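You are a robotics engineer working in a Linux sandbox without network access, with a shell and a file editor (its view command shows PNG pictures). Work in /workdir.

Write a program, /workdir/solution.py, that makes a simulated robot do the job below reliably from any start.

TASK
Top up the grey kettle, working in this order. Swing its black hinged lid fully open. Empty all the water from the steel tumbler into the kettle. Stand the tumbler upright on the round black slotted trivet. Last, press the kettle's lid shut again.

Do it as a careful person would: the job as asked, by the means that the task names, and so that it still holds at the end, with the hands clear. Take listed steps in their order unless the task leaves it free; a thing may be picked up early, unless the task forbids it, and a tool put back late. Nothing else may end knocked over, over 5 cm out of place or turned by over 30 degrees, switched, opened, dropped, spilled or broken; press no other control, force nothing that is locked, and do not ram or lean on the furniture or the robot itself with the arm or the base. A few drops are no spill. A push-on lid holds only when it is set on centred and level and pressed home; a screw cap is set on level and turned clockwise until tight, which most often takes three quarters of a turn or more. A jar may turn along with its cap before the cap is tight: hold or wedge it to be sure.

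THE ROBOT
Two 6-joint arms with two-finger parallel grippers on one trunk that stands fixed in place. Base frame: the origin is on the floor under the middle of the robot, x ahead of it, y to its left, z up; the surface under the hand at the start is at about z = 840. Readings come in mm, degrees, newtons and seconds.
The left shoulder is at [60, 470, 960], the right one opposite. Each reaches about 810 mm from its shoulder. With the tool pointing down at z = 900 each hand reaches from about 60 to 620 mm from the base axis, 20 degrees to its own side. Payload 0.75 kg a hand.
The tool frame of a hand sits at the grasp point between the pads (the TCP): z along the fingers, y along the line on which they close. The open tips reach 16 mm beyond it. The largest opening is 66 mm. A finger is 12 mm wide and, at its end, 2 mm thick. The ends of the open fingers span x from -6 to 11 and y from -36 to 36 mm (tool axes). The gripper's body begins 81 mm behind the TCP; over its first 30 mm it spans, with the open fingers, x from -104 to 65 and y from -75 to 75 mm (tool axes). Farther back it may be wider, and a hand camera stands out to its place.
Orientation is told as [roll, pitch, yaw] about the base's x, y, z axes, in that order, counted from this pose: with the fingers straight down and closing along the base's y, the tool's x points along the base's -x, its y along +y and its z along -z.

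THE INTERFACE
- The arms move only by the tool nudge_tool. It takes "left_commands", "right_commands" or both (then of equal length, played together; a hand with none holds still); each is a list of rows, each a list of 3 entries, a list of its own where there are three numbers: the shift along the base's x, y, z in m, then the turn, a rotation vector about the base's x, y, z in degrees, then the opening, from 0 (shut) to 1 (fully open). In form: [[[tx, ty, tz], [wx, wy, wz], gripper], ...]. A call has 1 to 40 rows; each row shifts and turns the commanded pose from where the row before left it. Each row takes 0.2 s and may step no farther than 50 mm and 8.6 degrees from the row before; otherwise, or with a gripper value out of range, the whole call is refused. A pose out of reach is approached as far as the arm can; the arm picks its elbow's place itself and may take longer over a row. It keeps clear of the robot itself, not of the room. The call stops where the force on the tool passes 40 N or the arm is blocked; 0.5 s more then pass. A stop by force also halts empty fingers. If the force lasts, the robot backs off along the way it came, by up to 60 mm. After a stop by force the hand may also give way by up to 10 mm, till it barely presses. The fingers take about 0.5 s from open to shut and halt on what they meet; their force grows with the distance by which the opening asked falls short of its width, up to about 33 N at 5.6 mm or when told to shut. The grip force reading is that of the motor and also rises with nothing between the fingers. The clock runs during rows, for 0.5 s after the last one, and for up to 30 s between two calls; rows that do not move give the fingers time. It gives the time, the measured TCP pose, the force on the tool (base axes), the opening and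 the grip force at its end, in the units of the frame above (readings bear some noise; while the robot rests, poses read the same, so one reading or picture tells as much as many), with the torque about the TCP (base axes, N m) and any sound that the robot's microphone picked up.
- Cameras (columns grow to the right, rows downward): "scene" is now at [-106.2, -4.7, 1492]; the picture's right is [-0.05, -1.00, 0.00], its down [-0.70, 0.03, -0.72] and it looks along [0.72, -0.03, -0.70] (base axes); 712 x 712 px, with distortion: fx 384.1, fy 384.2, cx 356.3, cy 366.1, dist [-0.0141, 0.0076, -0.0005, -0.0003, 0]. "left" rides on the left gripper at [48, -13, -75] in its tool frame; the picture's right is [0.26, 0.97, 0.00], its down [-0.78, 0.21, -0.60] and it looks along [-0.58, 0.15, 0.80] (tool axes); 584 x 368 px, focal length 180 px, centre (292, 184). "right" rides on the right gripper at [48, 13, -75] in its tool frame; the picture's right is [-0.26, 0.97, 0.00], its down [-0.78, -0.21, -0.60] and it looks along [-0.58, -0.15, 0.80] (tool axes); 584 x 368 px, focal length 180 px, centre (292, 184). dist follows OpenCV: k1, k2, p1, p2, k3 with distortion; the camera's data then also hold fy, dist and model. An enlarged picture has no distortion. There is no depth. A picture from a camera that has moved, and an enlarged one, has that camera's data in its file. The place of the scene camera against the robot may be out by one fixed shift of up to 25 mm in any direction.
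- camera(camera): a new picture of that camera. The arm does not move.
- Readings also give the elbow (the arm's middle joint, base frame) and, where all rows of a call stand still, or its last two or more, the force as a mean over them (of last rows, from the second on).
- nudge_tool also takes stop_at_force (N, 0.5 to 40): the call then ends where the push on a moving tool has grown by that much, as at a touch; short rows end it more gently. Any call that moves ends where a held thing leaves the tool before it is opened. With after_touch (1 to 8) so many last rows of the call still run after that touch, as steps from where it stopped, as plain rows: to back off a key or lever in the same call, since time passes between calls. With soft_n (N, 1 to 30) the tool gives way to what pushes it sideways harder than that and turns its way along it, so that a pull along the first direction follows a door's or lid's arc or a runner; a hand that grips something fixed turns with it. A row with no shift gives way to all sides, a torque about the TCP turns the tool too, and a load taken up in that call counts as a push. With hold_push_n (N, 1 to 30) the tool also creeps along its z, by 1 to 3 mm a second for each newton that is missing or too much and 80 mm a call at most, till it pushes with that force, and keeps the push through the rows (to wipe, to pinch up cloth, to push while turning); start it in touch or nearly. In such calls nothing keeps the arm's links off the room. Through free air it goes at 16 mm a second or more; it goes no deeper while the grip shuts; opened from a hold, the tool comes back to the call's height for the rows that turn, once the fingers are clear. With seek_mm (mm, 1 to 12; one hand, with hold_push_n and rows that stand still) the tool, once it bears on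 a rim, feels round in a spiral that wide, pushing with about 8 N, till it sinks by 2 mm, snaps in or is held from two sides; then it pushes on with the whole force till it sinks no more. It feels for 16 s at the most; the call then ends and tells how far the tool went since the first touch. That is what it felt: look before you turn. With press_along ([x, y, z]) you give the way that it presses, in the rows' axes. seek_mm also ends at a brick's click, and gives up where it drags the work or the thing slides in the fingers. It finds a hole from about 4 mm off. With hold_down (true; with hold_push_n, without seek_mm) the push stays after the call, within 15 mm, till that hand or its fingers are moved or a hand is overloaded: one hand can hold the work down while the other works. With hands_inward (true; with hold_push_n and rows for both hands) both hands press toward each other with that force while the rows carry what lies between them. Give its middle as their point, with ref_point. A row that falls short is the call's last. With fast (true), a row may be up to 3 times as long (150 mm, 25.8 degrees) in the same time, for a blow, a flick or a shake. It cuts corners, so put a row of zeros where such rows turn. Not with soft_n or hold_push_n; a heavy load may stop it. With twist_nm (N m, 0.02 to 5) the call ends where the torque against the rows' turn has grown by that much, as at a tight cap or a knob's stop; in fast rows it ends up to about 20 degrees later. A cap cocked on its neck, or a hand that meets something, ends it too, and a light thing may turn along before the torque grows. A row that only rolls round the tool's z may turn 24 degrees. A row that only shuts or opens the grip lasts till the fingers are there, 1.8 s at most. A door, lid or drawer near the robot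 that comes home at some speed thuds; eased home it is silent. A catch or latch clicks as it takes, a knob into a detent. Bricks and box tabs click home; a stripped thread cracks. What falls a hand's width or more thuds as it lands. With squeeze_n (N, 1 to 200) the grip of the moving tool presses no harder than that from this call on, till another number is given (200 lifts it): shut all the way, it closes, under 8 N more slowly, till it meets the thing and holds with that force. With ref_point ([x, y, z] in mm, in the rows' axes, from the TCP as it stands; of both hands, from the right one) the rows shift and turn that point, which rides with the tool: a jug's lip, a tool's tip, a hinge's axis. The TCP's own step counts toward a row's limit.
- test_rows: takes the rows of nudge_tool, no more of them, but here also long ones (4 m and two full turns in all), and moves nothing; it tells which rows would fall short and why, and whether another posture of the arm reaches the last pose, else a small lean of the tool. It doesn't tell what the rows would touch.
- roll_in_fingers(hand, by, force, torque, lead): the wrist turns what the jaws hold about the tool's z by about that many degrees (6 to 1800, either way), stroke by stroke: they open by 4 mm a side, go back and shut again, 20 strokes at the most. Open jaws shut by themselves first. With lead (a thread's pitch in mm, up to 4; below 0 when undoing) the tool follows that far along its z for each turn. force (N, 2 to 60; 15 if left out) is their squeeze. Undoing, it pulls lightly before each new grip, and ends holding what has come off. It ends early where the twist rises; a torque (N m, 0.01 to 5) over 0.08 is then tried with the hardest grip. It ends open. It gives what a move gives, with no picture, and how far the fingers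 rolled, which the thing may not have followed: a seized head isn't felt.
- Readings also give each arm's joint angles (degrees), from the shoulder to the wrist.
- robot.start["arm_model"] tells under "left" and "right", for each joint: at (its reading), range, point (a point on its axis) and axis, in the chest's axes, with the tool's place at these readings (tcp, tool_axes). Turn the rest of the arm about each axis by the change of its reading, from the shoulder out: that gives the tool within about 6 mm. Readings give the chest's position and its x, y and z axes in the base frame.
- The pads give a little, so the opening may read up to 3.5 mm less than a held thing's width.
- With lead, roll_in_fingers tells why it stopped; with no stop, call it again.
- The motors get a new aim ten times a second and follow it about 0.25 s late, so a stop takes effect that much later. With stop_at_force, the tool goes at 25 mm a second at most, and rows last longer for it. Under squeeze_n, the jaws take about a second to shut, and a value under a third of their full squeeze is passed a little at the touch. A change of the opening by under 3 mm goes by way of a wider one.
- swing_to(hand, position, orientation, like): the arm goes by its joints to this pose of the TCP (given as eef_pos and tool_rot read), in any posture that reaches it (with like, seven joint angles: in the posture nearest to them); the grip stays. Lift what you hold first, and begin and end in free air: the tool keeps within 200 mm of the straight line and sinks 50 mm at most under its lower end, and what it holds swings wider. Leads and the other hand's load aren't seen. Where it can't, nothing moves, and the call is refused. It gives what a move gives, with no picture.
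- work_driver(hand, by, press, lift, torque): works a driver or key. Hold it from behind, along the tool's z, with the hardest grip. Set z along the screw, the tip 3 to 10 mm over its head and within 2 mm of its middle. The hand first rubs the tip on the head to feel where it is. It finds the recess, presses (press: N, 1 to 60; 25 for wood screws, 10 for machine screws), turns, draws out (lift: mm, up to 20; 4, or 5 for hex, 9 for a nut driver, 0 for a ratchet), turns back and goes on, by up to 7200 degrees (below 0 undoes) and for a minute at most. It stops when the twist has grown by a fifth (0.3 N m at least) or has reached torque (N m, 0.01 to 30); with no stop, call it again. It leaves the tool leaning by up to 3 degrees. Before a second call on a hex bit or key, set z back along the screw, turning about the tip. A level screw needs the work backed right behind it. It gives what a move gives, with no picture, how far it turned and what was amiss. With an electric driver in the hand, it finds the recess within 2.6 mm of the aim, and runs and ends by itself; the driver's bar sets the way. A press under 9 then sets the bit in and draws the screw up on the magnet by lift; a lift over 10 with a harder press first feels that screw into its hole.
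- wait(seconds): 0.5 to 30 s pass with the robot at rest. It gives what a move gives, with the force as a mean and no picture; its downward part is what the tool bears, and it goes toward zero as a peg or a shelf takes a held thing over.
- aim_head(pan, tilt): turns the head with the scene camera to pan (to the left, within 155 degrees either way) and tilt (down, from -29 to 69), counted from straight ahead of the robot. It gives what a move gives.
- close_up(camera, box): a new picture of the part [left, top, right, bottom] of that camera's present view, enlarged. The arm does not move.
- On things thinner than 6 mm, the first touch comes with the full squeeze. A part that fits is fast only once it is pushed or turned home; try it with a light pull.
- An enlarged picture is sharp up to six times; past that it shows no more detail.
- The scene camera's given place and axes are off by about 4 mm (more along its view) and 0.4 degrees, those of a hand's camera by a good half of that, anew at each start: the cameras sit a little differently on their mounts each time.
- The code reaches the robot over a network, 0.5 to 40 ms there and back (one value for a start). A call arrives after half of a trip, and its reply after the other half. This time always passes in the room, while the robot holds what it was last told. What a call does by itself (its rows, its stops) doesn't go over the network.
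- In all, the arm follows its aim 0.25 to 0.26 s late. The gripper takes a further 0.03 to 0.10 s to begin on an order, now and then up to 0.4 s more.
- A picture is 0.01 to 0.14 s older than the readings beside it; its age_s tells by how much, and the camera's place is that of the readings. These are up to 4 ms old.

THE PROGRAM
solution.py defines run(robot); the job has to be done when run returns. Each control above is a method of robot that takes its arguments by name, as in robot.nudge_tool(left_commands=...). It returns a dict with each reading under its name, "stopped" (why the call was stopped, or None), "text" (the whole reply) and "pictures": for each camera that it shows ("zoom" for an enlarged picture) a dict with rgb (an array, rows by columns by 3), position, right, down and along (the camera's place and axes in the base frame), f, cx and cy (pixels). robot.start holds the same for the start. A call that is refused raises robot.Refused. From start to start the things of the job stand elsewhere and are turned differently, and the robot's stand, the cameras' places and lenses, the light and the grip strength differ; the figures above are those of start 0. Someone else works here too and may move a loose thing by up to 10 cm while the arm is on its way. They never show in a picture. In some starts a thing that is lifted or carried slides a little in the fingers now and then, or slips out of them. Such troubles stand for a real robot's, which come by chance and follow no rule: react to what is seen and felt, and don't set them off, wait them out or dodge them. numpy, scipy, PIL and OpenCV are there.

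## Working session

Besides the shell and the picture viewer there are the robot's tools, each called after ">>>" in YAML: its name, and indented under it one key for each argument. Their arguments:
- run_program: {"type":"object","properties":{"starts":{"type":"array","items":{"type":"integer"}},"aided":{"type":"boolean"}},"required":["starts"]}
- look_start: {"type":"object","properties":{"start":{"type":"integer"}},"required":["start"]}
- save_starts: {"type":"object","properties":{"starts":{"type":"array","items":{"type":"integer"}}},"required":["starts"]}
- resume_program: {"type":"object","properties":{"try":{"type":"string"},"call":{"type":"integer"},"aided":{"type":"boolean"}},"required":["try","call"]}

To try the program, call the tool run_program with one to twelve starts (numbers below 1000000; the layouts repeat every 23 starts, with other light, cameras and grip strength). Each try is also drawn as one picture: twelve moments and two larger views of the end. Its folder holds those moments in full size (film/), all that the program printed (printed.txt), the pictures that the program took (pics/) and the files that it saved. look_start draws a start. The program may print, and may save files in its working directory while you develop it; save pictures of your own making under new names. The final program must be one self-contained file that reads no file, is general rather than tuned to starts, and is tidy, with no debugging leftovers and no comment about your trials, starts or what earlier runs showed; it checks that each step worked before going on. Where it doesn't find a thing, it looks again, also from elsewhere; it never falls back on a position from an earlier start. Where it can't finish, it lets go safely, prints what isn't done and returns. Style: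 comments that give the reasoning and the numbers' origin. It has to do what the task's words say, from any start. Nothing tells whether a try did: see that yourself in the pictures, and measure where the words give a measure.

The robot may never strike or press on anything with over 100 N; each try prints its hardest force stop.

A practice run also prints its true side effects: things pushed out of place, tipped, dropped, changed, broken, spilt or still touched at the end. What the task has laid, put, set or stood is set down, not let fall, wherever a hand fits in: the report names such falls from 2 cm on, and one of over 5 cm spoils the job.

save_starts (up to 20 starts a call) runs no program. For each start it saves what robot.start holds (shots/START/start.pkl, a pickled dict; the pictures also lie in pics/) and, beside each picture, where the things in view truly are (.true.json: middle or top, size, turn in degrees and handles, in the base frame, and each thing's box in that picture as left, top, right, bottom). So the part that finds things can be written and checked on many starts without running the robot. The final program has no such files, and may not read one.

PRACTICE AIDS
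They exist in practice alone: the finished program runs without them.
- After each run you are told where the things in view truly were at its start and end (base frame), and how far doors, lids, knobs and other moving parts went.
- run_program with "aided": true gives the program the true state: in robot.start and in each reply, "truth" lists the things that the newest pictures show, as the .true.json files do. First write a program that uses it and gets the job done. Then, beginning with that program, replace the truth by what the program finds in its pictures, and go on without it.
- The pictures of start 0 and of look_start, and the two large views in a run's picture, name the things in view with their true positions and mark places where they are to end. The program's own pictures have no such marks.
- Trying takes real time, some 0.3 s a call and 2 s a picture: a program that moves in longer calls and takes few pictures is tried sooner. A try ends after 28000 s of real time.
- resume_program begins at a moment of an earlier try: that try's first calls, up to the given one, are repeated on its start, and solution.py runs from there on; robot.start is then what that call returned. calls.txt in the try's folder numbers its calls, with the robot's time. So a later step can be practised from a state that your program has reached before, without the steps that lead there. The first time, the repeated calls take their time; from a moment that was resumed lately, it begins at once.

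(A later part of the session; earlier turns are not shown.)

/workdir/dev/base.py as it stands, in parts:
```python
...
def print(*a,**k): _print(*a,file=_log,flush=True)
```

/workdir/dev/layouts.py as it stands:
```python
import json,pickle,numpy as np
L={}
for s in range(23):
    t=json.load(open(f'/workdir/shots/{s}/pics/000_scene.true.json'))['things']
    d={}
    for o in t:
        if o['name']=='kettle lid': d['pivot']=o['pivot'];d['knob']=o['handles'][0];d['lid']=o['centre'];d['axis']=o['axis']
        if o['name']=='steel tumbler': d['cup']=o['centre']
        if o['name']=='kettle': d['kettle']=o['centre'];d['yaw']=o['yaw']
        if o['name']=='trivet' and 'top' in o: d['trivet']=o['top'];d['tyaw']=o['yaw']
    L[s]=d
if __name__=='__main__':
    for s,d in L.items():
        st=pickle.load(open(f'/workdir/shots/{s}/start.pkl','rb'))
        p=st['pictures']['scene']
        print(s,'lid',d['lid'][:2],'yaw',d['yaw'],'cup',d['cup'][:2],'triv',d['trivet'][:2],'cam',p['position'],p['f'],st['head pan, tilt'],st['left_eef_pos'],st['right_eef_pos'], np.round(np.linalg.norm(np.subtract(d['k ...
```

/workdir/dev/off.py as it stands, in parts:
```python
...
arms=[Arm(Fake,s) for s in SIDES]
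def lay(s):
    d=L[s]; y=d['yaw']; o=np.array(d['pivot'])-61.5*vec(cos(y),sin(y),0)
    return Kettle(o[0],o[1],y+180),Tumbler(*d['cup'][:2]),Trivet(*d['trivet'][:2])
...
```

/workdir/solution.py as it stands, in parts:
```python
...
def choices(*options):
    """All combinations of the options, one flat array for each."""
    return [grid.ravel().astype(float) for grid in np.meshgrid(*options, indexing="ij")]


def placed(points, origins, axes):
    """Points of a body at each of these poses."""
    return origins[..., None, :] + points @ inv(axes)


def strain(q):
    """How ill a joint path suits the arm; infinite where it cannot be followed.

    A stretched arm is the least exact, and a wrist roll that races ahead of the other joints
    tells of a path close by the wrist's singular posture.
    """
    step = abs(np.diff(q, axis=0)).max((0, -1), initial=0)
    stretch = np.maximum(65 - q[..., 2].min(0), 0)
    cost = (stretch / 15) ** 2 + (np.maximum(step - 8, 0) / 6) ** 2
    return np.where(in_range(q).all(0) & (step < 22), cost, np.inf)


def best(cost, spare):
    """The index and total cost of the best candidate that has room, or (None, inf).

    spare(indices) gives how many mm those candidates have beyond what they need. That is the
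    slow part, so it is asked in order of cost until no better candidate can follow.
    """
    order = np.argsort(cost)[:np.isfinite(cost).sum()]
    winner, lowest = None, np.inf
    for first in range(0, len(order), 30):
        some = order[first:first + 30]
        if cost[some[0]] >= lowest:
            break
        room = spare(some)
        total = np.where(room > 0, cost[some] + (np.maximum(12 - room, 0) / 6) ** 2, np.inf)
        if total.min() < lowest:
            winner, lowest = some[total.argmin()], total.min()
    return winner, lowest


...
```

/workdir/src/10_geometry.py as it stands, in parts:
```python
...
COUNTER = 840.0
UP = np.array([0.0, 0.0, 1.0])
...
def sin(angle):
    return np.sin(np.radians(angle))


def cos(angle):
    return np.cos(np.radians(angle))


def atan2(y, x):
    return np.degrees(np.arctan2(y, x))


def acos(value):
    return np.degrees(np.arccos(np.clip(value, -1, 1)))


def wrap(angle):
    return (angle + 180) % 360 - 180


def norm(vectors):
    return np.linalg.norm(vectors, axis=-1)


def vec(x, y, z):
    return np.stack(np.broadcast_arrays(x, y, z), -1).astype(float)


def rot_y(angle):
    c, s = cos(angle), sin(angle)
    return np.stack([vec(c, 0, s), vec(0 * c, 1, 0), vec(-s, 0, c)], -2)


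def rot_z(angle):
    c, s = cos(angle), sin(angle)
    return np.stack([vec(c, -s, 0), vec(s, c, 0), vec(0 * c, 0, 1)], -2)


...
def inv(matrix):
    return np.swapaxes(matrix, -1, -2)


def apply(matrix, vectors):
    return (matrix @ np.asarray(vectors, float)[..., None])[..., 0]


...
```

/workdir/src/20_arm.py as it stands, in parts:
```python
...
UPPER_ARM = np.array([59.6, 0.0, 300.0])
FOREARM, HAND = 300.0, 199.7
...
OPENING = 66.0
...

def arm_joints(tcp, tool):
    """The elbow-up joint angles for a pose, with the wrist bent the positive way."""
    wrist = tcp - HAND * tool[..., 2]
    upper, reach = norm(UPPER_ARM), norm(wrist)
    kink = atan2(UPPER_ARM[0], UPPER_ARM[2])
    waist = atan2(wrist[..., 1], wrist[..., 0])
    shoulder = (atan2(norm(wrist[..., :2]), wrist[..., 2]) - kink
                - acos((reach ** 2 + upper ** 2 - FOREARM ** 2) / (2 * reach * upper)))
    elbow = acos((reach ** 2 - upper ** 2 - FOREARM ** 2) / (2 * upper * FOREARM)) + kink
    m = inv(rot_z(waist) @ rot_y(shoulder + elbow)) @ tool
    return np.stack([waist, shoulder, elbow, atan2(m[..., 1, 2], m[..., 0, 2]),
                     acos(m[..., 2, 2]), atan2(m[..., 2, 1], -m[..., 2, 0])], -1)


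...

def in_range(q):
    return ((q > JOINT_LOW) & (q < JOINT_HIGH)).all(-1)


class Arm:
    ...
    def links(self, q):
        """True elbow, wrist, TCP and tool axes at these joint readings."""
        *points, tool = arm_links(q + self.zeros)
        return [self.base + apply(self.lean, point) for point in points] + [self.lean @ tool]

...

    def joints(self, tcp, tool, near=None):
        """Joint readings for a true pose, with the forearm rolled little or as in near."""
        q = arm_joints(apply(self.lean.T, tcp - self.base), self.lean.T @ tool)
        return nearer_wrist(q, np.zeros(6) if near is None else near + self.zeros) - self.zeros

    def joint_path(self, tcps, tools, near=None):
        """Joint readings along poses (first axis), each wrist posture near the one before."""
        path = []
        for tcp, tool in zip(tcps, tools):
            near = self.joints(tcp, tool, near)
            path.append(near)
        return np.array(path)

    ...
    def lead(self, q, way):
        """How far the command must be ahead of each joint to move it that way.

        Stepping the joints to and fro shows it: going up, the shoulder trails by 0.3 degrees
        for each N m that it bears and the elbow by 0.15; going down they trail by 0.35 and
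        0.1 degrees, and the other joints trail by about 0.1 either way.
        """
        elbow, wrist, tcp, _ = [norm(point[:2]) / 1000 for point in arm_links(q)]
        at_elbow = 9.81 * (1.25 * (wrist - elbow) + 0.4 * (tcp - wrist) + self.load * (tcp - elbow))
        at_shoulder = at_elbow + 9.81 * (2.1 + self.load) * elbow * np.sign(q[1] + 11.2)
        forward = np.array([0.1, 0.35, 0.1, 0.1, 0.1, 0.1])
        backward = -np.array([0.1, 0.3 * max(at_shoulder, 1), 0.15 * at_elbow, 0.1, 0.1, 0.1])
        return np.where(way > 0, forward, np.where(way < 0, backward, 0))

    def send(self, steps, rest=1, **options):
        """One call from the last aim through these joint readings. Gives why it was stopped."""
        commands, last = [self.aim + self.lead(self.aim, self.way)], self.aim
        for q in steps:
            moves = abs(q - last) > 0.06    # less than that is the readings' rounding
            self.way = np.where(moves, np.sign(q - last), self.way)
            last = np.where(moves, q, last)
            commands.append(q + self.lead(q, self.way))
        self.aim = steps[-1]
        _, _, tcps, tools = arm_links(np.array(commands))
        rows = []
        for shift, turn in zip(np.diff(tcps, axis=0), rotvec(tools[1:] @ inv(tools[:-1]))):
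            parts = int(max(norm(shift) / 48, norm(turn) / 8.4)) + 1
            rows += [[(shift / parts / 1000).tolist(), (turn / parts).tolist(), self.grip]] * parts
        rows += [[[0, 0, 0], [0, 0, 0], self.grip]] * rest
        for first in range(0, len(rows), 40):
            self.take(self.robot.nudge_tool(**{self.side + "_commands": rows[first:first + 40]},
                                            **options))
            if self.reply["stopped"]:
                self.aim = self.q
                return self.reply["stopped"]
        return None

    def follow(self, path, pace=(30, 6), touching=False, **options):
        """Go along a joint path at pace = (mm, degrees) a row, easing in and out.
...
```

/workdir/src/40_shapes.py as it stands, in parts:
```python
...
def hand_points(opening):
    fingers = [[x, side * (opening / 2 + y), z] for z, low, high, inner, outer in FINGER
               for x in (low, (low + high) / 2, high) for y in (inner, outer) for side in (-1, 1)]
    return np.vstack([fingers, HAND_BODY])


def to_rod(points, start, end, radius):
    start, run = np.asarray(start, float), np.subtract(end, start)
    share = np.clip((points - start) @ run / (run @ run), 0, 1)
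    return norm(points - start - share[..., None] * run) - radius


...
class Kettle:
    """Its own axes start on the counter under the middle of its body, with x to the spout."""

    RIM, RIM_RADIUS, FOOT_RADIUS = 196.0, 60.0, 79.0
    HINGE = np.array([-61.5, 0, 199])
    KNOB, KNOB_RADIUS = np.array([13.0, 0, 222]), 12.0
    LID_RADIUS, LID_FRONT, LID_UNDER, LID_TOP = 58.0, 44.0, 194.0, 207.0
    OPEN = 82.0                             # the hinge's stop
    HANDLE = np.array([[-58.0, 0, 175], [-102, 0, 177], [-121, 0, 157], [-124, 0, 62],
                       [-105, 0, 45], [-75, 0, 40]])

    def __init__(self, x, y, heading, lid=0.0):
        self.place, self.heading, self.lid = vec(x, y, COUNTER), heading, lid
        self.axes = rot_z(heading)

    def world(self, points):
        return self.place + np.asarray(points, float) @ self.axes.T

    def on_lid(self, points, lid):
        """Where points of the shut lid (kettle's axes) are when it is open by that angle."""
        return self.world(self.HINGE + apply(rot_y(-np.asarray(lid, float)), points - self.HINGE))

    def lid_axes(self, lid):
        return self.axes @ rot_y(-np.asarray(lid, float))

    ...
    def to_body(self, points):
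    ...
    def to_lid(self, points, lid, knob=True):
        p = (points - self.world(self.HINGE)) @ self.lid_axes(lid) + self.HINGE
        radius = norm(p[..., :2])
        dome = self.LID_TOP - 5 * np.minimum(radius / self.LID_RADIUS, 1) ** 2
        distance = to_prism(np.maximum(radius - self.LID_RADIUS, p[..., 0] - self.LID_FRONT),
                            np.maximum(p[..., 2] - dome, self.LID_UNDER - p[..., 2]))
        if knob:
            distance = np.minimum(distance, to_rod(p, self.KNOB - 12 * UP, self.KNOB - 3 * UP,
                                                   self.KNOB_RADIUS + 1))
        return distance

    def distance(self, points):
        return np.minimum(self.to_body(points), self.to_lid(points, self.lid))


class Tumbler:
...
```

View /workdir/dev/a.png

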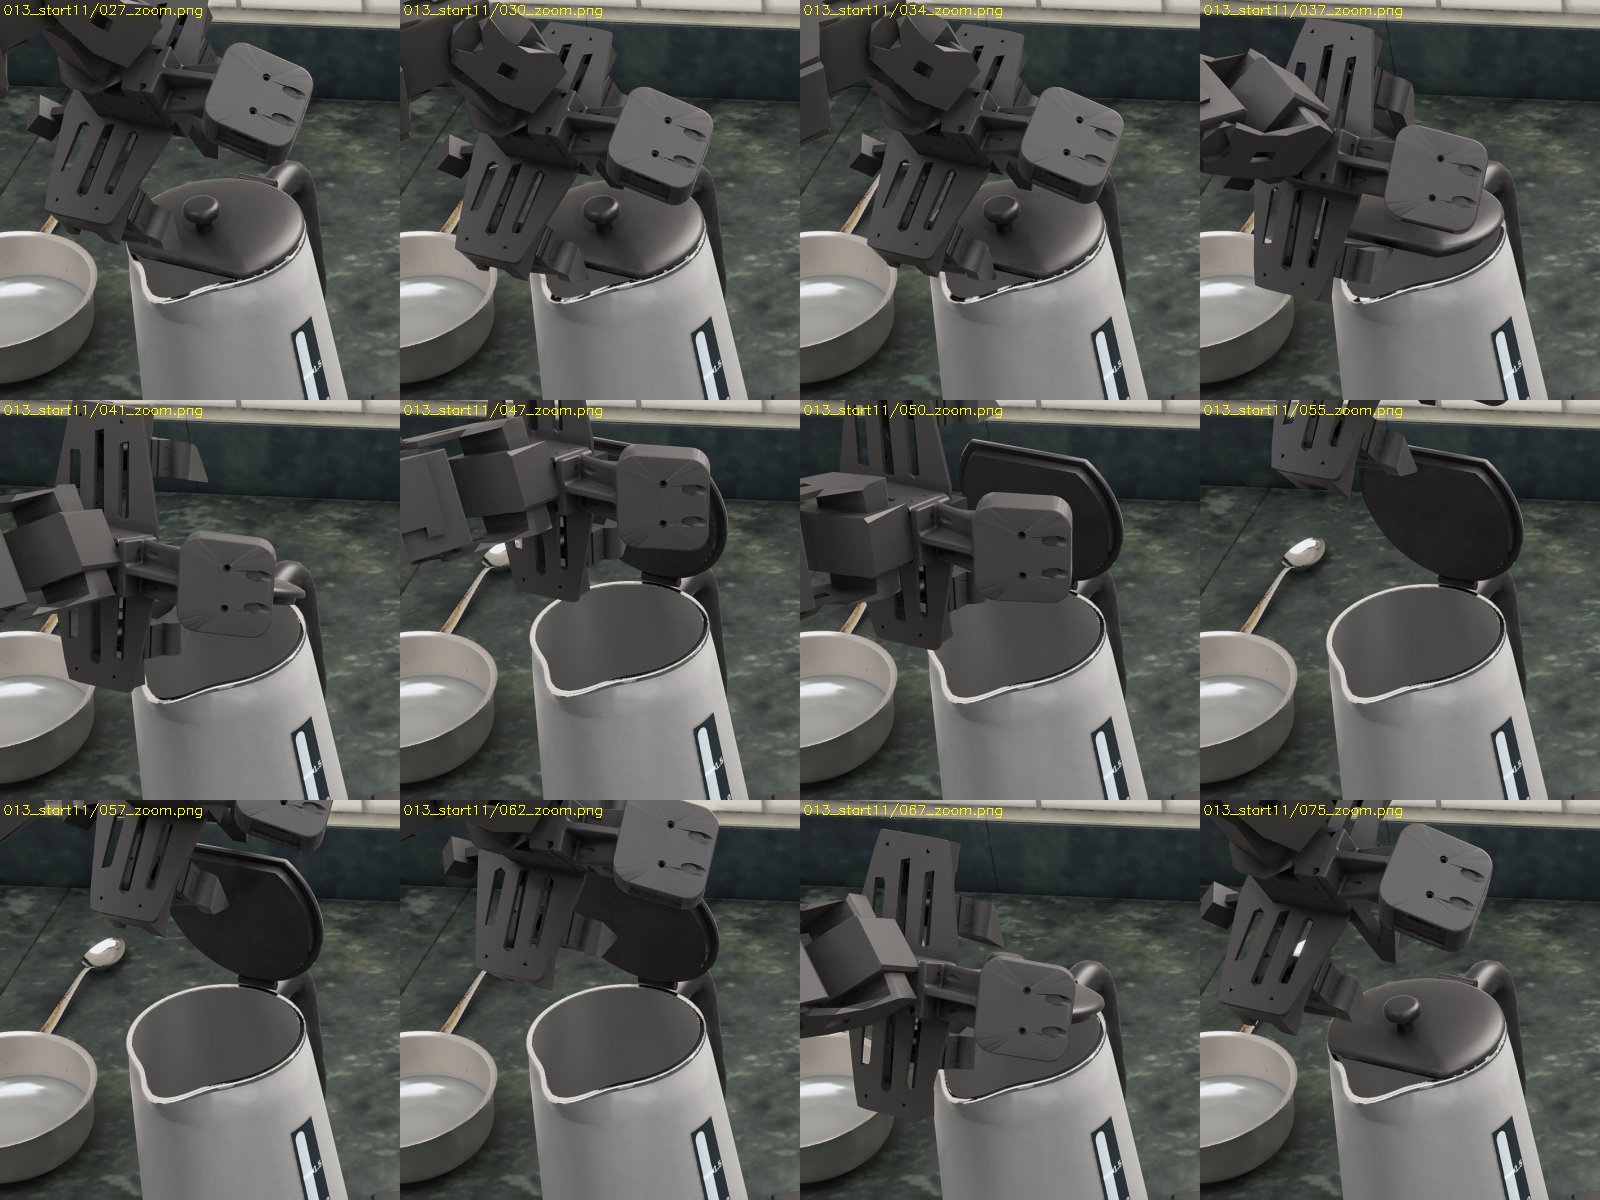

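```bash
cd /workdir && python3 - <<'EOF'
s=open('src/20_arm.py').read()
old=s[s.index("def arm_joints("):s.index("def in_range(")]
new='''def arm_joints(tcp, tool, roll=None):
    """The elbow-up joint angles for a pose, with the forearm rolled least from `roll`.

    At a straight wrist the forearm's roll is undetermined. Within about 2 degrees of that it
    is left as it was, which costs less than a degree of the tool's direction.
    """
    wrist = tcp - HAND * tool[..., 2]
    upper, reach = norm(UPPER_ARM), norm(wrist)
    kink = atan2(UPPER_ARM[0], UPPER_ARM[2])
    waist = atan2(wrist[..., 1], wrist[..., 0])
    shoulder = (atan2(norm(wrist[..., :2]), wrist[..., 2]) - kink
                - acos((reach ** 2 + upper ** 2 - FOREARM ** 2) / (2 * reach * upper)))
    elbow = acos((reach ** 2 - upper ** 2 - FOREARM ** 2) / (2 * upper * FOREARM)) + kink
    m = inv(rot_z(waist) @ rot_y(shoulder + elbow)) @ tool
    last, bend = 0.0 if roll is None else roll, 1 - m[..., 2, 2] ** 2
    change = wrap(2 * (atan2(m[..., 1, 2], m[..., 0, 2]) - last)) / 2
    roll = last + change * bend ** 2 / (bend ** 2 + sin(2) ** 4)
    m = rot_z(-roll) @ m
    pitch = atan2(m[..., 0, 2], m[..., 2, 2])
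    m = rot_y(-pitch) @ m
    return np.stack([waist, shoulder, elbow, roll, pitch, atan2(m[..., 1, 0], m[..., 0, 0])], -1)


'''
s=s.replace(old,new)
old=s[s.index("    def joints(self"):s.index("    def joint_path(")]
new='''    def joints(self, tcp, tool, near=None):
        """Joint readings for a true pose, with the forearm rolled little or as in near."""
        roll = None if near is None else near[..., 3] + self.zeros[3]
        return arm_joints(apply(self.lean.T, tcp - self.base), self.lean.T @ tool, roll) - self.zeros

'''
s=s.replace(old,new)
s=s.replace("return np.where(way > 0, forward, np.where(way < 0, backward, 0))","return (forward + backward) / 2 + way * (forward - backward) / 2")
s=s.replace("last, bend = 0.0 if roll is None else roll, 1 - m[..., 2, 2] ** 2","last, bend = roll, 1 - m[..., 2, 2] ** 2").replace("def arm_joints(tcp, tool, roll=None):","def arm_joints(tcp, tool, roll):")
s=s.replace("    last, bend = roll, 1 - m[..., 2, 2] ** 2\n    change = wrap(2 * (atan2(m[..., 1, 2], m[..., 0, 2]) - last)) / 2\n    roll = last + change * bend ** 2 / (bend ** 2 + sin(2) ** 4)\n",
 "    bend = (1 - m[..., 2, 2] ** 2) ** 2\n    change = wrap(2 * (atan2(m[..., 1, 2], m[..., 0, 2]) - roll)) / 2\n    roll = roll + change * bend / (bend + sin(2) ** 4)\n")
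s=s.replace("roll = None if near is None else near[..., 3] + self.zeros[3]","roll = 0.0 if near is None else near[..., 3] + self.zeros[3]")
s+='''
    def relax(self):
        """Stop pushing: aim at where the arm is, midway within the play of its friction."""
        self.send([self.q], relaxed=True)
'''
s=s.replace("def send(self, steps, rest=1, **options):","def send(self, steps, rest=1, relaxed=False, **options):")
s=s.replace("self.way = np.where(moves, np.sign(q - last), self.way)","self.way = np.where(moves, np.sign(q - last), self.way) * (not relaxed)")
open('src/20_arm.py','w').write(s)

s=open('src/40_shapes.py').read()
s=s.replace("LID_RADIUS, LID_FRONT, LID_UNDER, LID_TOP = 58.0, 44.0, 194.0, 207.0","LID_RADIUS, LID_FRONT, LID_UNDER, LID_TOP = 58.0, 42.0, 190.0, 208.0")
s=s.replace("dome = self.LID_TOP - 5 *","dome = self.LID_TOP - 6 *")
s=s.replace('''        return np.minimum(self.to_body(points), self.to_lid(points, self.lid))
''','''        # The exact shape is slow to ask, and is only needed close by.
        distance = to_rod(points, self.world((-20, 0, 60)), self.world((-20, 0, 200)), 135)
        near = points[distance < 40]
        distance[distance < 40] = np.minimum(self.to_body(near), self.to_lid(near, self.lid))
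        return distance
''')
open('src/40_shapes.py','w').write(s)
EOF
cat > src/50_plans.py <<'EOF'


# ------------------------------------------------------------------ plans
# A plan is chosen from many candidate paths at once. Their poses are arrays whose first axis
# runs along the path and whose second runs over the candidates.

def choices(*options):
    """All combinations of the options, one flat array for each."""
    return [grid.ravel().astype(float) for grid in np.meshgrid(*options, indexing="ij")]


def finer(table, parts):
    """A table of waypoints with each step cut into so many parts."""
    table = np.asarray(table, float)
    share = (np.arange(parts) / parts).reshape((-1,) + (1,) * table.ndim)
    steps = np.swapaxes(table[:-1] + share * (table[1:] - table[:-1]), 0, 1)
    return np.concatenate([steps.reshape((-1,) + table.shape[1:]), table[-1:]])


def placed(points, origins, axes):
    """Points of a body at each of these poses."""
    return origins[..., None, :] + points @ inv(axes)


def strain(q):
    """How ill a joint path suits the arm; infinite where it cannot be followed.

    A stretched arm is the least exact, a folded one comes near its own base, and a roll that
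    races ahead of the other joints tells of a path close by the wrist's singular posture.
    """
    step = abs(np.diff(q, axis=0)).max((0, -1), initial=0)
    cost = ((np.maximum(65 - q[..., 2].min(0), 0) / 15) ** 2
            + (np.maximum(q[..., 2].max(0) - 145, 0) / 10) ** 2
            + (np.maximum(step - 8, 0) / 6) ** 2)
    return np.where(in_range(q).all(0) & (step < 22), cost, np.inf)


def best(cost, spare):
    """The index and total cost of the best candidate that has room, or (None, inf).

    spare(indices) gives how many mm those candidates have beyond what they need. That is the
    slow part, so it is asked in order of cost until no better candidate can follow.
    """
    order = np.argsort(cost)[:np.isfinite(cost).sum()]
    winner, lowest = None, np.inf
    for first in range(0, len(order), 20):
        some = order[first:first + 20]
        if cost[some[0]] >= lowest:
            break
        room = spare(some)
        total = np.where(room > 0, cost[some] + (np.maximum(12 - room, 0) / 6) ** 2, np.inf)
        if total.min() < lowest:
            winner, lowest = some[total.argmin()], total.min()
    return winner, lowest


def gap(arm, q, body, things, floor=COUNTER):
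    """The least distance along each joint path from the forearm, and from the body (points
    in tool axes), to the things and to the floor."""
    elbow, wrist, tcp, tool = arm.links(q)
    hand = placed(body, tcp, tool)
    forearm = np.stack([wrist + share * (elbow - wrist) for share in (0, 0.15, 0.3, 0.5, 0.7)], -2)
    least = hand[..., 2].min((0, -1)) - floor
    for thing in things:
        least = np.minimum(least, thing.distance(hand).min((0, -1)))
        least = np.minimum(least, thing.distance(forearm).min((0, -1)) - 40)
    return least


def free_path(arm, goal, things):
    """A joint path of the empty hand from where it is to the goal, or None.

    The way is straight in the joints if that is clear, else with the arm drawn up and back
    near one or both ends.
    """
    rise, first, last = choices([0, 0.35, 0.7, 1], [0.0, 0.3], [0.7, 1.0])
    vias = [arm.q + share[:, None] * (goal - arm.q) for share in (first, last)]
    for via in vias:
        via[:, 1:3] += rise[:, None] * ([-28, 85] - via[:, 1:3])
    q = finer([arm.q + 0 * vias[0], *vias, goal + 0 * vias[0]], 10)
    body = hand_points(OPENING)
    # Next to its ends the way cannot have more room than they have.
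    ends = [gap(arm, q[i][None, :1], body, things) for i in (0, -1)]
    room = np.min([gap(arm, q[part], body, things) - min(35, end[0] - 4)
                   for part, end in zip((slice(0, 6), slice(6, -6), slice(-6, None)),
                                        (ends[0], [np.inf], ends[1]))], 0)
    length = abs(np.diff(q, axis=0)).max(-1).sum(0)
    return q[:, np.where(room > 0, length, np.inf).argmin()] if room.max() > 0 else None


class KnobPinch:
    """A pinch on the lid's knob that rides with the lid between shut and open.

    In the lid's axes the fingers close level, along the heading `turn`, and the tool leans
    by `lean` about that line. A rigid pinch leaves the light kettle at rest, so the lean
    changes on the way, by `swivel`, only where the arm could not follow otherwise.
    """

    POINT = np.array([3.0, 0, 6])           # the middle of the pads, in tool axes
    WIDTH = 46.0                            # opening that leaves 11 mm on each side of the knob
    BACK = 60.0                             # how far off the hand waits

    def __init__(self, arm, turn, lean, swivel, cost=0.0):
        self.arm, self.turn, self.lean, self.swivel, self.cost = arm, turn, lean, swivel, cost

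    def pose(self, kettle, lid, back=0.0):
        lean = self.lean + self.swivel * lid / kettle.OPEN
        tool = kettle.lid_axes(lid) @ rot_z(self.turn) @ rot_y(180 + lean)
        return kettle.on_lid(kettle.KNOB, lid) - apply(tool, self.POINT + vec(0, 0, back)), tool

    @classmethod
    def plan(cls, arm, kettle, closing):
        lids = np.r_[0, 0, np.linspace(0, kettle.OPEN + 2, 16), [kettle.OPEN] * 2]
        backs = np.r_[cls.BACK, cls.BACK / 2, np.zeros(16), cls.BACK / 2, cls.BACK]
        lids, backs = [column[::-1 if closing else 1, None] for column in (lids, backs)]
        turn, lean, end = choices(np.arange(0, 360, 10), *[np.arange(-80, 81, 10)] * 2)
        tcps, tools = cls(arm, turn, lean, end - lean).pose(kettle, lids, backs)
        # A swivel about any line but the hinge's twists the kettle as well.
        twist = abs(end - lean) / 25 * (1 + abs(sin(turn)))
        body = hand_points(cls.WIDTH)

        def spare(some):
            points = placed(body, tcps[:, some], tools[:, some])
            to_lid = [kettle.to_lid(at, lid, knob=False) for at, lid in zip(points, lids[:, 0])]
            # The fingers are meant to come near the lid; the rest keeps farther off.
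            room = np.minimum(to_lid, kettle.to_body(points)) - np.where(body[:, 2] > -60, -6, 5)
            return np.where(np.min(to_lid, (0, 2)) > 0, room.min((0, 2)), 0)

        index, cost = best(strain(arm.joint_path(tcps, tools)) + twist, spare)
        return None if index is None else cls(arm, turn[index], lean[index], (end - lean)[index], cost)


class FingerLift:
    """Works the lid with the lower of the open fingers, where the hinge is on the far side
    and the knob swings out of reach.

    The finger dips into the spout, gets its pad under the lid's front edge and lifts. To shut
    the lid, the upper finger draws its top edge forward, and it comes down on the lower one.
    """

    # Waypoints: the lid's angle, the lower fingertip's x and z on the lid, the tool's pitch
    # and the opening. The pad is steep in the spout, which is only 34 mm long.
    OPENS = dict(
        near=[[0, 50, 260, 62, 66], [0, 47, 212, 62, 66], [0, 47, 184, 62, 66]],
        swing=[[0, 47, 184, 62, 66], [0, 37, 184, 62, 66], [5, 35, 184, 52, 66],
               [10, 32, 186, 42, 66], [20, 24, 190, 30, 66], [30, 20, 192, 25, 66],
               [45, 20, 192, 22, 66], [60, 20, 192, 18, 66], [78, 20, 192, 15, 66]],
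        off=[[82, 20, 192, 15, 66], [82, 20, 140, 15, 66]])
    SHUTS = dict(
        near=[[82, 80, 160, 50, 42], [82, 40, 180, 50, 42], [82, 10, 182, 50, 42]],
        swing=[[82, 10, 182, 50, 42], [76, 3, 182, 50, 42], [68, 3, 182, 50, 42],
               [60, 10, 186, 45, 42], [45, 18, 190, 35, 42], [35, 20, 192, 28, 66],
               [20, 26, 190, 32, 66], [12, 33, 187, 42, 66], [6, 37, 186, 52, 66]],
        off=[[6, 37, 186, 52, 66], [3, 50, 192, 58, 66], [0, 56, 260, 62, 66]])

    def __init__(self, arm, side, turn, swerve, cost=0.0):
        self.arm, self.side, self.turn, self.swerve, self.cost = arm, side, turn, swerve, cost

    def pose(self, kettle, table):
        """The tool heads for the hinge, but for `turn` at first and `swerve` more when open."""
        lid, x, z, pitch, opening = np.moveaxis(table, -1, 0)
        heading = kettle.heading + 180 + self.turn + self.swerve * lid / kettle.OPEN
        tool = rot_z(heading) @ rot_y(90 + pitch) @ rot_z(90 * self.side)
        tip = vec(3, -self.side * opening / 2, 16)
        return kettle.on_lid(vec(x, 0, z), lid) - apply(tool, tip), tool

    @classmethod
    def plan(cls, arm, kettle, closing):
        table = finer(np.vstack(list((cls.SHUTS if closing else cls.OPENS).values())), 2)[:, None]
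        side, turn, swerve = choices([-1, 1], [-20, -10, 0, 10, 20], np.arange(-30, 31, 10))
        q = arm.joint_path(*cls(arm, side, turn, swerve).pose(kettle, table))
        # Its margins are smaller than those of a pinch on the knob, so it counts as dearer.
        cost = strain(q) + 3.5 + (turn / 15) ** 2 + ((turn + swerve) / 35) ** 2
        index = cost.argmin()
        return cls(arm, side[index], turn[index], swerve[index], cost[index]) if cost[index] < np.inf else None


class Hold:
    """How the tumbler sits in the fingers: its foot and its axes, in the tool's axes.

    It tapers from 76 to 55 mm and the hand opens 66 mm, so it is taken from the side and low
    down. The tool is pitched so that the hand camera under it clears the counter.
    """

    PITCH, HEIGHT, DEPTH = 28.0, 31.0, 7.0  # the TCP is this high and this far past the axis

    def __init__(self, foot=None, axes=None):
        self.axes = rot_y(90 + self.PITCH).T if axes is None else axes
        self.foot = self.axes @ [-self.DEPTH, 0, -self.HEIGHT] if foot is None else foot

    def pose(self, foot, axes):
        """The hand's pose that gives the tumbler this one."""
        tool = axes @ self.axes.T
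        return foot - apply(tool, self.foot), tool

    def tumbler(self, tcp, tool):
        return tcp + apply(tool, self.foot), tool @ self.axes

    def body(self):
        return np.vstack([hand_points(60), placed(Tumbler.points(), self.foot, self.axes)])


def bearing(arm, point):
    return atan2(point[..., 1] - arm.base[1], point[..., 0] - arm.base[0])


class Stand:
    """The hand's way to and from a tumbler that stands at a place, along a heading."""

    # Waypoints: how far back along the heading and how far up.
    SIDEWAYS = np.array([[85.0, 70], [70, 0], [35, 0], [0, 0]])
    LIFT = 45.0

    def __init__(self, arm, place, heading, cost=0.0):
        self.arm, self.place, self.heading, self.cost = arm, place, heading, cost

    def pose(self, hold, back, up):
        axes = rot_z(self.heading + 0.0 * back)
        return hold.pose(self.place + apply(axes, vec(-back, 0, up)), axes)

    @classmethod
    def plans(cls, arm, place, hold, things):
        """The ways that have room among the things, best first."""
        back, up = finer(np.vstack([cls.SIDEWAYS, [0, cls.LIFT]]), 3).T[..., None]
        slant = np.r_[0.0, np.outer(np.arange(12, 90, 12), [-1, 1]).ravel()]
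        heading = bearing(arm, place) + slant
        q = arm.joint_path(*cls(arm, place, heading).pose(hold, back, up))
        room = gap(arm, q, hand_points(OPENING), things, floor=-np.inf) - 6
        cost = strain(q) + (slant / 45) ** 2 + (np.maximum(25 - room, 0) / 12) ** 2
        cost[room < 0] = np.inf
        return [cls(arm, place, heading[i], cost[i]) for i in np.argsort(cost) if cost[i] < np.inf]


class Pour:
    """Tips the tumbler toward the heading `way`, with the hand along `heading` at first.

    It turns about one level axis, so the water keeps to one point of the lip, and that point
    stays over the kettle's opening from the first drop on. Half full, it pours from 50 degrees.
    """

    # Waypoints: the tilt, how far the lip is short of the aim and how high above the rim.
    # The tumbler starts either over the kettle or, which takes less reach, beside it.
    TILTS = np.array([0.0, 20, 38, 52, 70, 90, 118])
    OVER = np.array([[30.0, 122], [22, 106], [15, 76], [12, 52], [12, 34], [10, 24], [6, 22]])
    BESIDE = np.array([[88.0, 62], [58, 68], [22, 68], [12, 52], [12, 34], [10, 24], [6, 22]])
    AIM = np.array([9.0, 0, Kettle.RIM])    # the middle of what the open lid leaves free

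    def __init__(self, arm, heading, way, beside, cost=0.0):
        self.arm, self.heading, self.way, self.beside, self.cost = arm, heading, way, beside, cost

    def tumbler(self, kettle, tilt):
        short, high = [np.interp(tilt, self.TILTS, over + 0.0) * (1 - self.beside)
                       + np.interp(tilt, self.TILTS, beside) * self.beside
                       for over, beside in zip(self.OVER.T, self.BESIDE.T)]
        lip = kettle.world(self.AIM) + apply(rot_z(self.way), vec(-short, 0, high))
        tipped = rot_z(self.way) @ rot_y(tilt)
        return (lip - apply(tipped, [Tumbler.RIM_RADIUS, 0, Tumbler.HEIGHT]),
                tipped @ rot_z(self.heading - self.way))

    @classmethod
    def plans(cls, arm, kettle, hold):
        """The best few ways to pour with this arm, best first."""
        slant, aside, beside = choices(np.arange(-70, 71, 7), np.arange(0, 360, 15), [0, 1])
        heading = bearing(arm, kettle.place) + slant
        tilts = np.linspace(0, cls.TILTS[-1], 20)[:, None]
        q = arm.joint_path(*hold.pose(*cls(arm, heading, heading + aside, beside).tumbler(kettle, tilts)))
        # Tipped sideways the tumbler lies on one finger; tipped forward it may swivel.
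        cost = strain(q) + (slant / 45) ** 2 + 2 * cos(aside) ** 2
        body, plans = hold.body(), []
        while len(plans) < 4:
            index, total = best(cost, lambda some: gap(arm, q[:, some], body, [kettle]) - 9)
            if index is None:
                break
            plans.append(cls(arm, heading[index], heading[index] + aside[index], beside[index], total))
            cost[(abs(slant - slant[index]) < 10) & (abs(wrap(aside - aside[index])) < 40)] = np.inf
        return plans


def level_path(arm, q, hold, foot, heading, things):
    """A joint path from q that carries the tumbler upright to a foot point and a heading,
    with its cost, or (None, inf).

    The tumbler swings about the arm's waist at a chosen distance and height. The hand is
    brought in line with the arm for a part of the way, where its wrist may pass straight.
    """
    def polar(foot, heading):
        turn = bearing(arm, foot)
        return np.array([turn, norm((foot - arm.base)[:2]), foot[2], wrap(heading - turn)])

    now_foot, now_axes = hold.tumbler(*arm.links(q)[2:])
    start, end = polar(now_foot, atan2(now_axes[1, 0], now_axes[0, 0])), polar(foot, heading)
    low, high = sorted([start[2], end[2]])
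    z, radius, keep, early = choices(np.r_[high, high + 50, low + 70, COUNTER + 130], [0, 420, 520, 600], [0, 1], [0, 1])
    first, last = [np.tile(point, (len(z), 1)) for point in (start, end)]
    vias = [first.copy(), first.copy(), last.copy(), last.copy()]
    for via in vias[1:3]:
        via[:, 1], via[:, 2] = np.where(radius > 0, radius, via[:, 1]), np.maximum(z, low)
    vias[1][:, 0] += (1 - early) * 0.3 * (end[0] - start[0])
    vias[2][:, 0] -= (1 - early) * 0.3 * (end[0] - start[0])
    for via in vias:
        via[:, 3] *= keep
    turn, radius, z, slant = np.moveaxis(finer([first, *vias, last], 12), -1, 0)
    feet = vec(arm.base[0] + radius * cos(turn), arm.base[1] + radius * sin(turn), z)
    paths = arm.joint_path(*hold.pose(feet, rot_z(turn + slant)), near=q + 0 * first[:, :1])
    length = norm(np.diff(feet, axis=0)).sum(0) + 2 * abs(np.diff(slant, axis=0)).sum(0)
    body = hold.body()
    # Next to its ends the way cannot have more room than they have.
    needed = min(25, *[gap(arm, paths[i][None, :1], body, things)[0] - 5 for i in (0, -1)])
    # A forearm that ends rolled far round would be at its stop in the next step.
    cost = strain(paths) + length / 400 + np.where(abs(paths[-1, :, 3]) > 100, np.inf, 0)
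    index, cost = best(cost, lambda some: 3 * (gap(arm, paths[::2, some], body, things) - needed))
    return (None if index is None else paths[:, index]), cost
EOF
cat > dev/p1.py <<'EOF'
exec(open('/workdir/dev/off.py').read())
for s in range(23):
    K,C,T=lay(s); t=time.time(); out=''
    for closing in (0,1):
      out+=' ||'
      for arm in arms:
        g=KnobPinch.plan(arm,K,closing)
        if g:
            q=g.arm.joint_path(*g.pose(K,np.linspace(0,84,16)))
            out+=f' {g.arm.side[0]}K c{g.cost:.1f} ({g.turn:.0f},{g.lean:.0f},{g.swivel:.0f}) e{q[:,2].min():.0f}'
        g=FingerLift.plan(arm,K,closing)
        if g: out+=f' {g.arm.side[0]}F c{g.cost:.1f} ({g.side:.0f},{g.turn:.0f},{g.swerve:.0f})'
    print(s,K.heading,round(time.time()-t,1),out)
EOF
python3 dev/p1.py
cat > dev/p4.py <<'EOF'
exec(open('/workdir/dev/off.py').read())
H=Hold()
for s in range(23):
    K,C,T=lay(s); K.lid=82; t=time.time(); out=''
    for arm in arms:
        S=Stand.plans(arm,C.place,H,[K,T]); P=Pour.plans(arm,K,H); D=Stand.plans(arm,T.place+18*UP,H,[K,T])
        sl=lambda p:wrap(p.heading-bearing(arm,p.place))
        out+=f' | {arm.side[0]} '+(f'pick {S[0].cost:.1f} s{sl(S[0]):.0f}' if S else 'pick -')+(f' pour {P[0].cost:.1f} s{wrap(P[0].heading-bearing(arm,K.place)):.0f} a{P[0].way-P[0].heading:.0f} b{P[0].beside:.0f}' if P else ' pour -')+(f' put {D[0].cost:.1f} s{sl(D[0]):.0f}' if D else ' put -')
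        if S and P:
            q=arm.joints(*S[0].pose(H,0,45)); p,c=level_path(arm,q,H,P[0].tumbler(K,0.)[0],P[0].heading,[K,T]); out+=f' carry {c:.1f}'
            if p is not None and D:
                p,c=level_path(arm,p[-1],H,D[0].place+45*UP,D[0].heading,[K,T]); out+=f' {c:.1f}'
    print(s,round(time.time()-t,1),out)
EOF
python3 dev/p4.py
```

```text
0 279.0 0.9  || lK c0.0 (70,-80,0) e85 || lK c0.0 (80,-80,0) e75
1 153.0 0.9  || lF c6.0 (1,-10,10) rK c0.9 (280,-80,0) e53 || rK c0.9 (280,-80,0) e53
2 207.0 0.8  || lK c0.0 (80,-80,0) e101 || lK c0.0 (70,-80,0) e101
3 280.0 0.8  || lK c0.0 (70,-80,0) e77 || lK c0.0 (80,-80,0) e67
4 262.0 0.9  || lK c0.0 (80,-80,0) e95 || lK c0.0 (80,-80,0) e95
5 226.0 0.8  || lK c0.0 (70,-70,0) e84 || lK c0.0 (60,-70,0) e80
6 125.0 0.8  || lF c4.0 (-1,0,0) rK c0.6 (300,-80,0) e69 || lF c5.4 (1,0,10) rK c0.6 (300,-80,0) e69
7 104.0 0.8  || rK c0.2 (280,-80,0) e61 || rK c0.2 (280,-80,0) e61
8 329.0 0.9  || lK c1.8 (210,60,-20) e61 || lK c1.5 (30,-70,20) e69
9 266.0 0.9  || lK c0.0 (120,-80,0) e74 || lK c0.0 (120,-80,0) e74
10 205.0 0.9  || lK c0.1 (80,-80,0) e60 || lK c0.1 (80,-80,0) e60
11 165.0 0.7  || lF c4.0 (1,0,0) || lF c4.1 (-1,0,0)
12 271.0 0.9  || lK c0.0 (80,-80,0) e89 || lK c0.0 (80,-80,0) e89
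13 217.0 0.9  || lK c0.5 (80,-80,0) e55 || lK c0.5 (80,-80,0) e55
14 303.0 0.9  || lK c0.0 (70,-80,0) e77 || lK c0.0 (70,-80,0) e77
15 265.0 0.9  || lK c0.0 (80,-80,0) e97 || lK c0.0 (80,-80,0) e97
16 281.0 0.9  || lK c0.0 (260,70,0) e79 || lK c0.0 (80,-80,0) e83
17 214.0 0.9  || lK c0.0 (150,-80,0) e72 lF c7.7 (1,-20,20) || lK c0.0 (60,-70,0) e112 lF c9.1 (1,-20,-10)
18 354.0 1.0  || lK c0.4 (300,-80,0) e68 rK c1.0 (70,-80,0) e54 || lK c0.2 (290,-80,0) e58 rK c1.0 (70,-80,0) e54
19 118.0 0.9  || lF c4.0 (-1,0,0) rK c0.1 (280,-80,0) e79 || lF c5.1 (1,0,10) rK c0.1 (280,-80,0) e79
20 212.0 0.9  || lK c0.0 (60,-70,0) e90 || lK c0.0 (70,-80,0) e102
21 157.0 0.9  || rK c1.2 (280,-80,0) e50 || rK c1.2 (280,-80,0) e50
22 200.0 0.9  || lK c0.1 (80,-80,0) e61 || lK c0.1 (80,-80,0) e61
0 3.3  | l pick 0.1 s0 pour - put - | r pick 0.0 s0 pour 5.3 s21 a75 b0 put 3.6 s0 carry 1.2 1.0
1 3.2  | l pick 0.1 s0 pour 2.4 s-7 a75 b0 put - carry 1.1 | r pick 0.7 s-36 pour - put 3.6 s0
2 3.7  | l pick 0.9 s36 pour - put - | r pick 0.3 s-24 pour 2.2 s-7 a285 b0 put 4.3 s36 carry 1.1 2.3
3 1.8  | l pick 0.0 s0 pour - put - | r pick 0.0 s0 pour 7.6 s21 a75 b0 put 4.2 s36 carry 4.7 4.7
4 3.0  | l pick - pour - put - | r pick 0.7 s36 pour 2.2 s7 a75 b0 put 3.6 s0 carry 1.8 0.8
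5 2.8  | l pick 0.0 s0 pour - put - | r pick 0.0 s0 pour 3.3 s-14 a285 b1 put 3.9 s-24 carry 1.2 inf
6 3.1  | l pick 0.0 s0 pour 2.4 s-28 a75 b0 put - carry 1.0 | r pick 0.0 s0 pour - put 4.2 s36
7 2.3  | l pick 0.0 s0 pour 2.4 s-14 a285 b0 put - carry 1.3 | r pick 0.3 s-24 pour - put 4.4 s36
8 0.8  | l pick 0.0 s0 pour - put - | r pick 0.0 s0 pour - put 3.9 s-24
9 1.2  | l pick 0.0 s0 pour - put - | r pick 0.3 s-24 pour - put 3.6 s0
10 0.9  | l pick 0.0 s0 pour - put - | r pick 0.8 s-36 pour - put 3.6 s0
11 3.3  | l pick 0.5 s24 pour 2.4 s21 a300 b0 put 3.8 s0 carry 1.4 1.7 | r pick 0.0 s0 pour - put 3.6 s0
12 0.9  | l pick 0.3 s-24 pour - put 3.6 s0 | r pick 0.0 s0 pour - put 3.6 s0
13 0.8  | l pick 0.0 s0 pour - put 3.6 s0 | r pick 0.3 s-24 pour - put 3.7 s0
14 0.9  | l pick 0.0 s0 pour - put 3.6 s0 | r pick 0.3 s-24 pour - put 3.9 s24
15 3.3  | l pick 0.3 s24 pour - put - | r pick 0.3 s-24 pour 2.4 s14 a75 b0 put 4.2 s36 carry 1.1 1.2
16 4.0  | l pick 0.1 s12 pour - put - | r pick 0.6 s-36 pour 3.9 s35 a60 b0 put 4.8 s-48 carry 2.6 inf
17 3.5  | l pick 0.1 s12 pour - put - | r pick 0.8 s36 pour 2.3 s-7 a285 b0 put 3.6 s0 carry 2.1 1.2
18 0.5  | l pick 0.0 s0 pour - put - | r pick 0.1 s12 pour - put 3.6 s0
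19 3.4  | l pick 0.0 s0 pour 2.6 s-14 a60 b0 put - carry 1.0 | r pick 0.7 s-36 pour - put 4.7 s-48
20 2.8  | l pick 0.0 s0 pour - put - | r pick 0.3 s-12 pour 2.2 s-7 a285 b0 put 3.9 s-24 carry 1.0 1.5
21 2.6  | l pick 0.0 s0 pour 2.3 s14 a60 b0 put - carry 0.9 | r pick 0.3 s-24 pour - put 3.9 s-24
22 1.7  | l pick 0.0 s0 pour 7.3 s35 a75 b0 put - carry 1.7 | r pick 0.0 s0 pour - put 3.6 s0
```

```bash
cd /workdir && cat > dev/p5.py <<'EOF'
exec(open('/workdir/dev/off.py').read())
H=Hold(); body=H.body(); arm=arms[0]
K=Kettle(0,0,0,82)
tilts=np.linspace(0,118,14)
for heading in (180,135,90,60,45,30,0):
  for aside in (-120,-90,-60,60,90,120):
    out=''
    for beside in (0,1):
        P=Pour(arm,float(heading),float(heading+aside),beside); tcp,tool=H.pose(*P.tumbler(K,tilts)); pts=placed(body,tcp,tool)
        for name,d in (('body',K.to_body(pts)),('lid',K.to_lid(pts,82))):
            i,j=np.unravel_index(d.argmin(),d.shape); out+=f' | {name} {d.min():3.0f} t{tilts[i]:3.0f} {body[j].round().astype(int)}{"c" if j>=len(body)-80 else ""}'
    print(heading,aside,out)
EOF
python3 dev/p5.py
```

```text
180 -120  | body -34 t 91 [-22 -75 -96] | lid  -7 t118 [ -2 -30  17] | body -34 t 91 [-22 -75 -96] | lid  -7 t 45 [-50 -13   0]c
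180 -90  | body  -3 t 73 [-22 -75 -96] | lid  10 t 36 [-73   0  -4]c | body  -3 t 73 [-22 -75 -96] | lid  12 t 45 [-73   0  -4]c
180 -60  | body  15 t 45 [ -2 -32  17] | lid  13 t118 [-68  27 -13]c | body  14 t 45 [ -2 -32  17] | lid  13 t118 [-68  27 -13]c
180 60  | body  15 t 45 [-2 32 17] | lid  13 t118 [-68 -27 -13]c | body  14 t 45 [-2 32 17] | lid  13 t118 [-68 -27 -13]c
180 90  | body  -3 t 73 [-22  75 -96] | lid  10 t 36 [-73   0  -4]c | body  -3 t 73 [-22  75 -96] | lid  12 t 45 [-73   0  -4]c
180 120  | body -34 t 91 [-22  75 -96] | lid  -7 t118 [-2 30 17] | body -34 t 91 [-22  75 -96] | lid  -7 t 45 [-50  13   0]c
135 -120  | body -36 t 91 [-22 -75 -96] | lid -12 t 73 [-27  12  10]c | body -36 t 91 [-22 -75 -96] | lid -12 t 73 [-27  12  10]c
135 -90  | body   0 t 82 [-22 -75 -81] | lid  -9 t 91 [-28   0  12]c | body   0 t 82 [-22 -75 -81] | lid  -9 t 91 [-28   0  12]c
135 -60  | body  10 t 54 [ -2 -32  17] | lid   0 t109 [-2 30 17] | body  10 t 45 [ -2 -32  17] | lid  -0 t 36 [-71  15  -6]c
135 60  | body  12 t 54 [ 2 38  0] | lid  -6 t118 [-80 -22 -88] | body  11 t 36 [ 9 35  8] | lid  -6 t118 [-80 -22 -88]
135 90  | body  -1 t 73 [  0  59 -58] | lid  14 t118 [-71 -15  -6]c | body  -1 t 73 [  0  59 -58] | lid  14 t118 [-71 -15  -6]c
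135 120  | body -32 t 82 [-22  75 -96] | lid  13 t118 [-71  15  -6]c | body -32 t 82 [-22  75 -96] | lid  13 t118 [-71  15  -6]c
90 -120  | body -37 t 91 [ -22  -75 -110] | lid -10 t 54 [-24  33 -45] | body -37 t 91 [ -22  -75 -110] | lid -10 t 54 [-24  33 -45]
90 -90  | body  -7 t 82 [-22 -75 -81] | lid  -9 t118 [  2 -31   0] | body -10 t 18 [ 31 -27   8]c | lid  -9 t118 [  2 -31   0]
90 -60  | body   7 t 54 [ -2 -32  17] | lid  -8 t 45 [-47  23  -6]c | body   7 t 45 [  3 -32  17] | lid -10 t 27 [-73   0  -4]c
90 60  | body  17 t 54 [-5 35  8] | lid  -9 t 91 [-104    0 -112] | body  17 t 54 [-5 35  8] | lid  -9 t 91 [-104    0 -112]
90 90  | body  -3 t 73 [-22  75 -81] | lid  -8 t 91 [-104  -22  -88] | body  -3 t 73 [-22  75 -81] | lid  -8 t 91 [-104  -22  -88]
90 120  | body -32 t 82 [-22  75 -96] | lid  11 t109 [-104  -22  -88] | body -32 t 82 [-22  75 -96] | lid  11 t109 [-104  -22  -88]
60 -120  | body -40 t 91 [ -22  -75 -110] | lid  -8 t 91 [-20  34 -72] | body -40 t 91 [ -22  -75 -110] | lid  -9 t 36 [-22  11 -96]
60 -90  | body -10 t 91 [-22 -75 -81] | lid  -9 t 54 [-20   0 -56]c | body -10 t 91 [-22 -75 -81] | lid -11 t 27 [-39 -15 -68]c
60 -60  | body   7 t 54 [ -2 -32  17] | lid  -8 t118 [ -5 -35   8] | body -11 t  0 [  8 -32  17] | lid  -9 t 18 [-62 -35 -24]c
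60 60  | body  15 t 54 [-5 35  8] | lid  -7 t100 [ -55   10 -105] | body  15 t 54 [-5 35  8] | lid  -7 t100 [ -55   10 -105]
60 90  | body  -7 t 82 [-22  75 -81] | lid  -8 t 91 [-104  -22 -112] | body  -7 t 82 [-22  75 -81] | lid  -8 t 91 [-104  -22 -112]
60 120  | body -34 t 91 [-22  75 -96] | lid  -8 t 64 [-104   22 -112] | body -34 t 91 [-22  75 -96] | lid  -8 t 64 [-104   22 -112]
45 -120  | body -41 t 91 [ -22  -75 -110] | lid -10 t 91 [-22  54 -81] | body -41 t 91 [ -22  -75 -110] | lid -10 t 91 [-22  54 -81]
45 -90  | body -12 t 91 [-22 -75 -81] | lid  -9 t 91 [  1   0 -43]c | body -12 t 91 [-22 -75 -81] | lid -11 t 36 [-22 -11 -81]
45 -60  | body   7 t 54 [ -2 -32  17] | lid -12 t 73 [  0  12 -40]c | body  -6 t  0 [ 40 -19  -9]c | lid -12 t 73 [  0  12 -40]c
45 60  | body  13 t 54 [-5 35  8] | lid  -8 t118 [-22  32 -81] | body  13 t 54 [-5 35  8] | lid  -8 t118 [-22  32 -81]
45 90  | body  -9 t 82 [-22  75 -81] | lid  -8 t118 [-56 -22 -88] | body  -9 t 82 [-22  75 -81] | lid  -8 t118 [-56 -22 -88]
45 120  | body -36 t 91 [-22  75 -96] | lid  -8 t100 [-104    0  -88] | body -36 t 91 [-22  75 -96] | lid  -8 t100 [-104    0  -88]
30 -120  | body -41 t 91 [ -22  -75 -110] | lid -10 t109 [-22  54 -81] | body -41 t 91 [ -22  -75 -110] | lid -10 t109 [-22  54 -81]
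30 -90  | body -13 t 91 [-22 -75 -81] | lid  -9 t 18 [  0 -32 -81] | body -13 t 91 [-22 -75 -81] | lid -11 t 45 [-22 -11 -96]
30 -60  | body   7 t 54 [ -2 -32  17] | lid  -9 t 45 [-21 -13 -54]c | body   6 t  0 [ 15 -51 -32] | lid -10 t 27 [-42 -27 -61]c
30 60  | body  12 t 54 [-5 35  8] | lid  -9 t118 [-22  32 -81] | body  12 t 45 [-2 32 17] | lid  -9 t118 [-22  32 -81]
30 90  | body -10 t 82 [-22  75 -81] | lid -10 t100 [ -56  -22 -112] | body -10 t 82 [-22  75 -81] | lid -10 t100 [ -56  -22 -112]
30 120  | body -36 t 91 [-22  75 -96] | lid  -8 t  9 [   0   75 -110] | body -36 t 91 [-22  75 -96] | lid  -8 t 73 [ -80  -22 -112]
0 -120  | body -38 t 91 [ -22  -75 -110] | lid -12 t 45 [ -56  -22 -137] | body -38 t 91 [ -22  -75 -110] | lid -10 t 73 [ -80   22 -112]
0 -90  | body -12 t 91 [-22 -75 -81] | lid  -8 t 64 [ -55  -10 -105] | body -12 t 91 [-22 -75 -81] | lid  -8 t 64 [ -55  -10 -105]
0 -60  | body   9 t 54 [ -2 -32  17] | lid -10 t  9 [  0 -59 -58] | body   9 t 45 [ -2 -32  17] | lid  -9 t 82 [-22 -11 -81]
0 60  | body   9 t 54 [-2 32 17] | lid -10 t  9 [  0  59 -58] | body   9 t 45 [-2 32 17] | lid  -9 t 82 [-22  11 -81]
0 90  | body -12 t 91 [-22  75 -81] | lid  -8 t 64 [ -55   10 -105] | body -12 t 91 [-22  75 -81] | lid  -8 t 64 [ -55   10 -105]
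0 120  | body -38 t 91 [ -22   75 -110] | lid -12 t 45 [ -56   22 -137] | body -38 t 91 [ -22   75 -110] | lid -10 t 73 [ -80  -22 -112]
```

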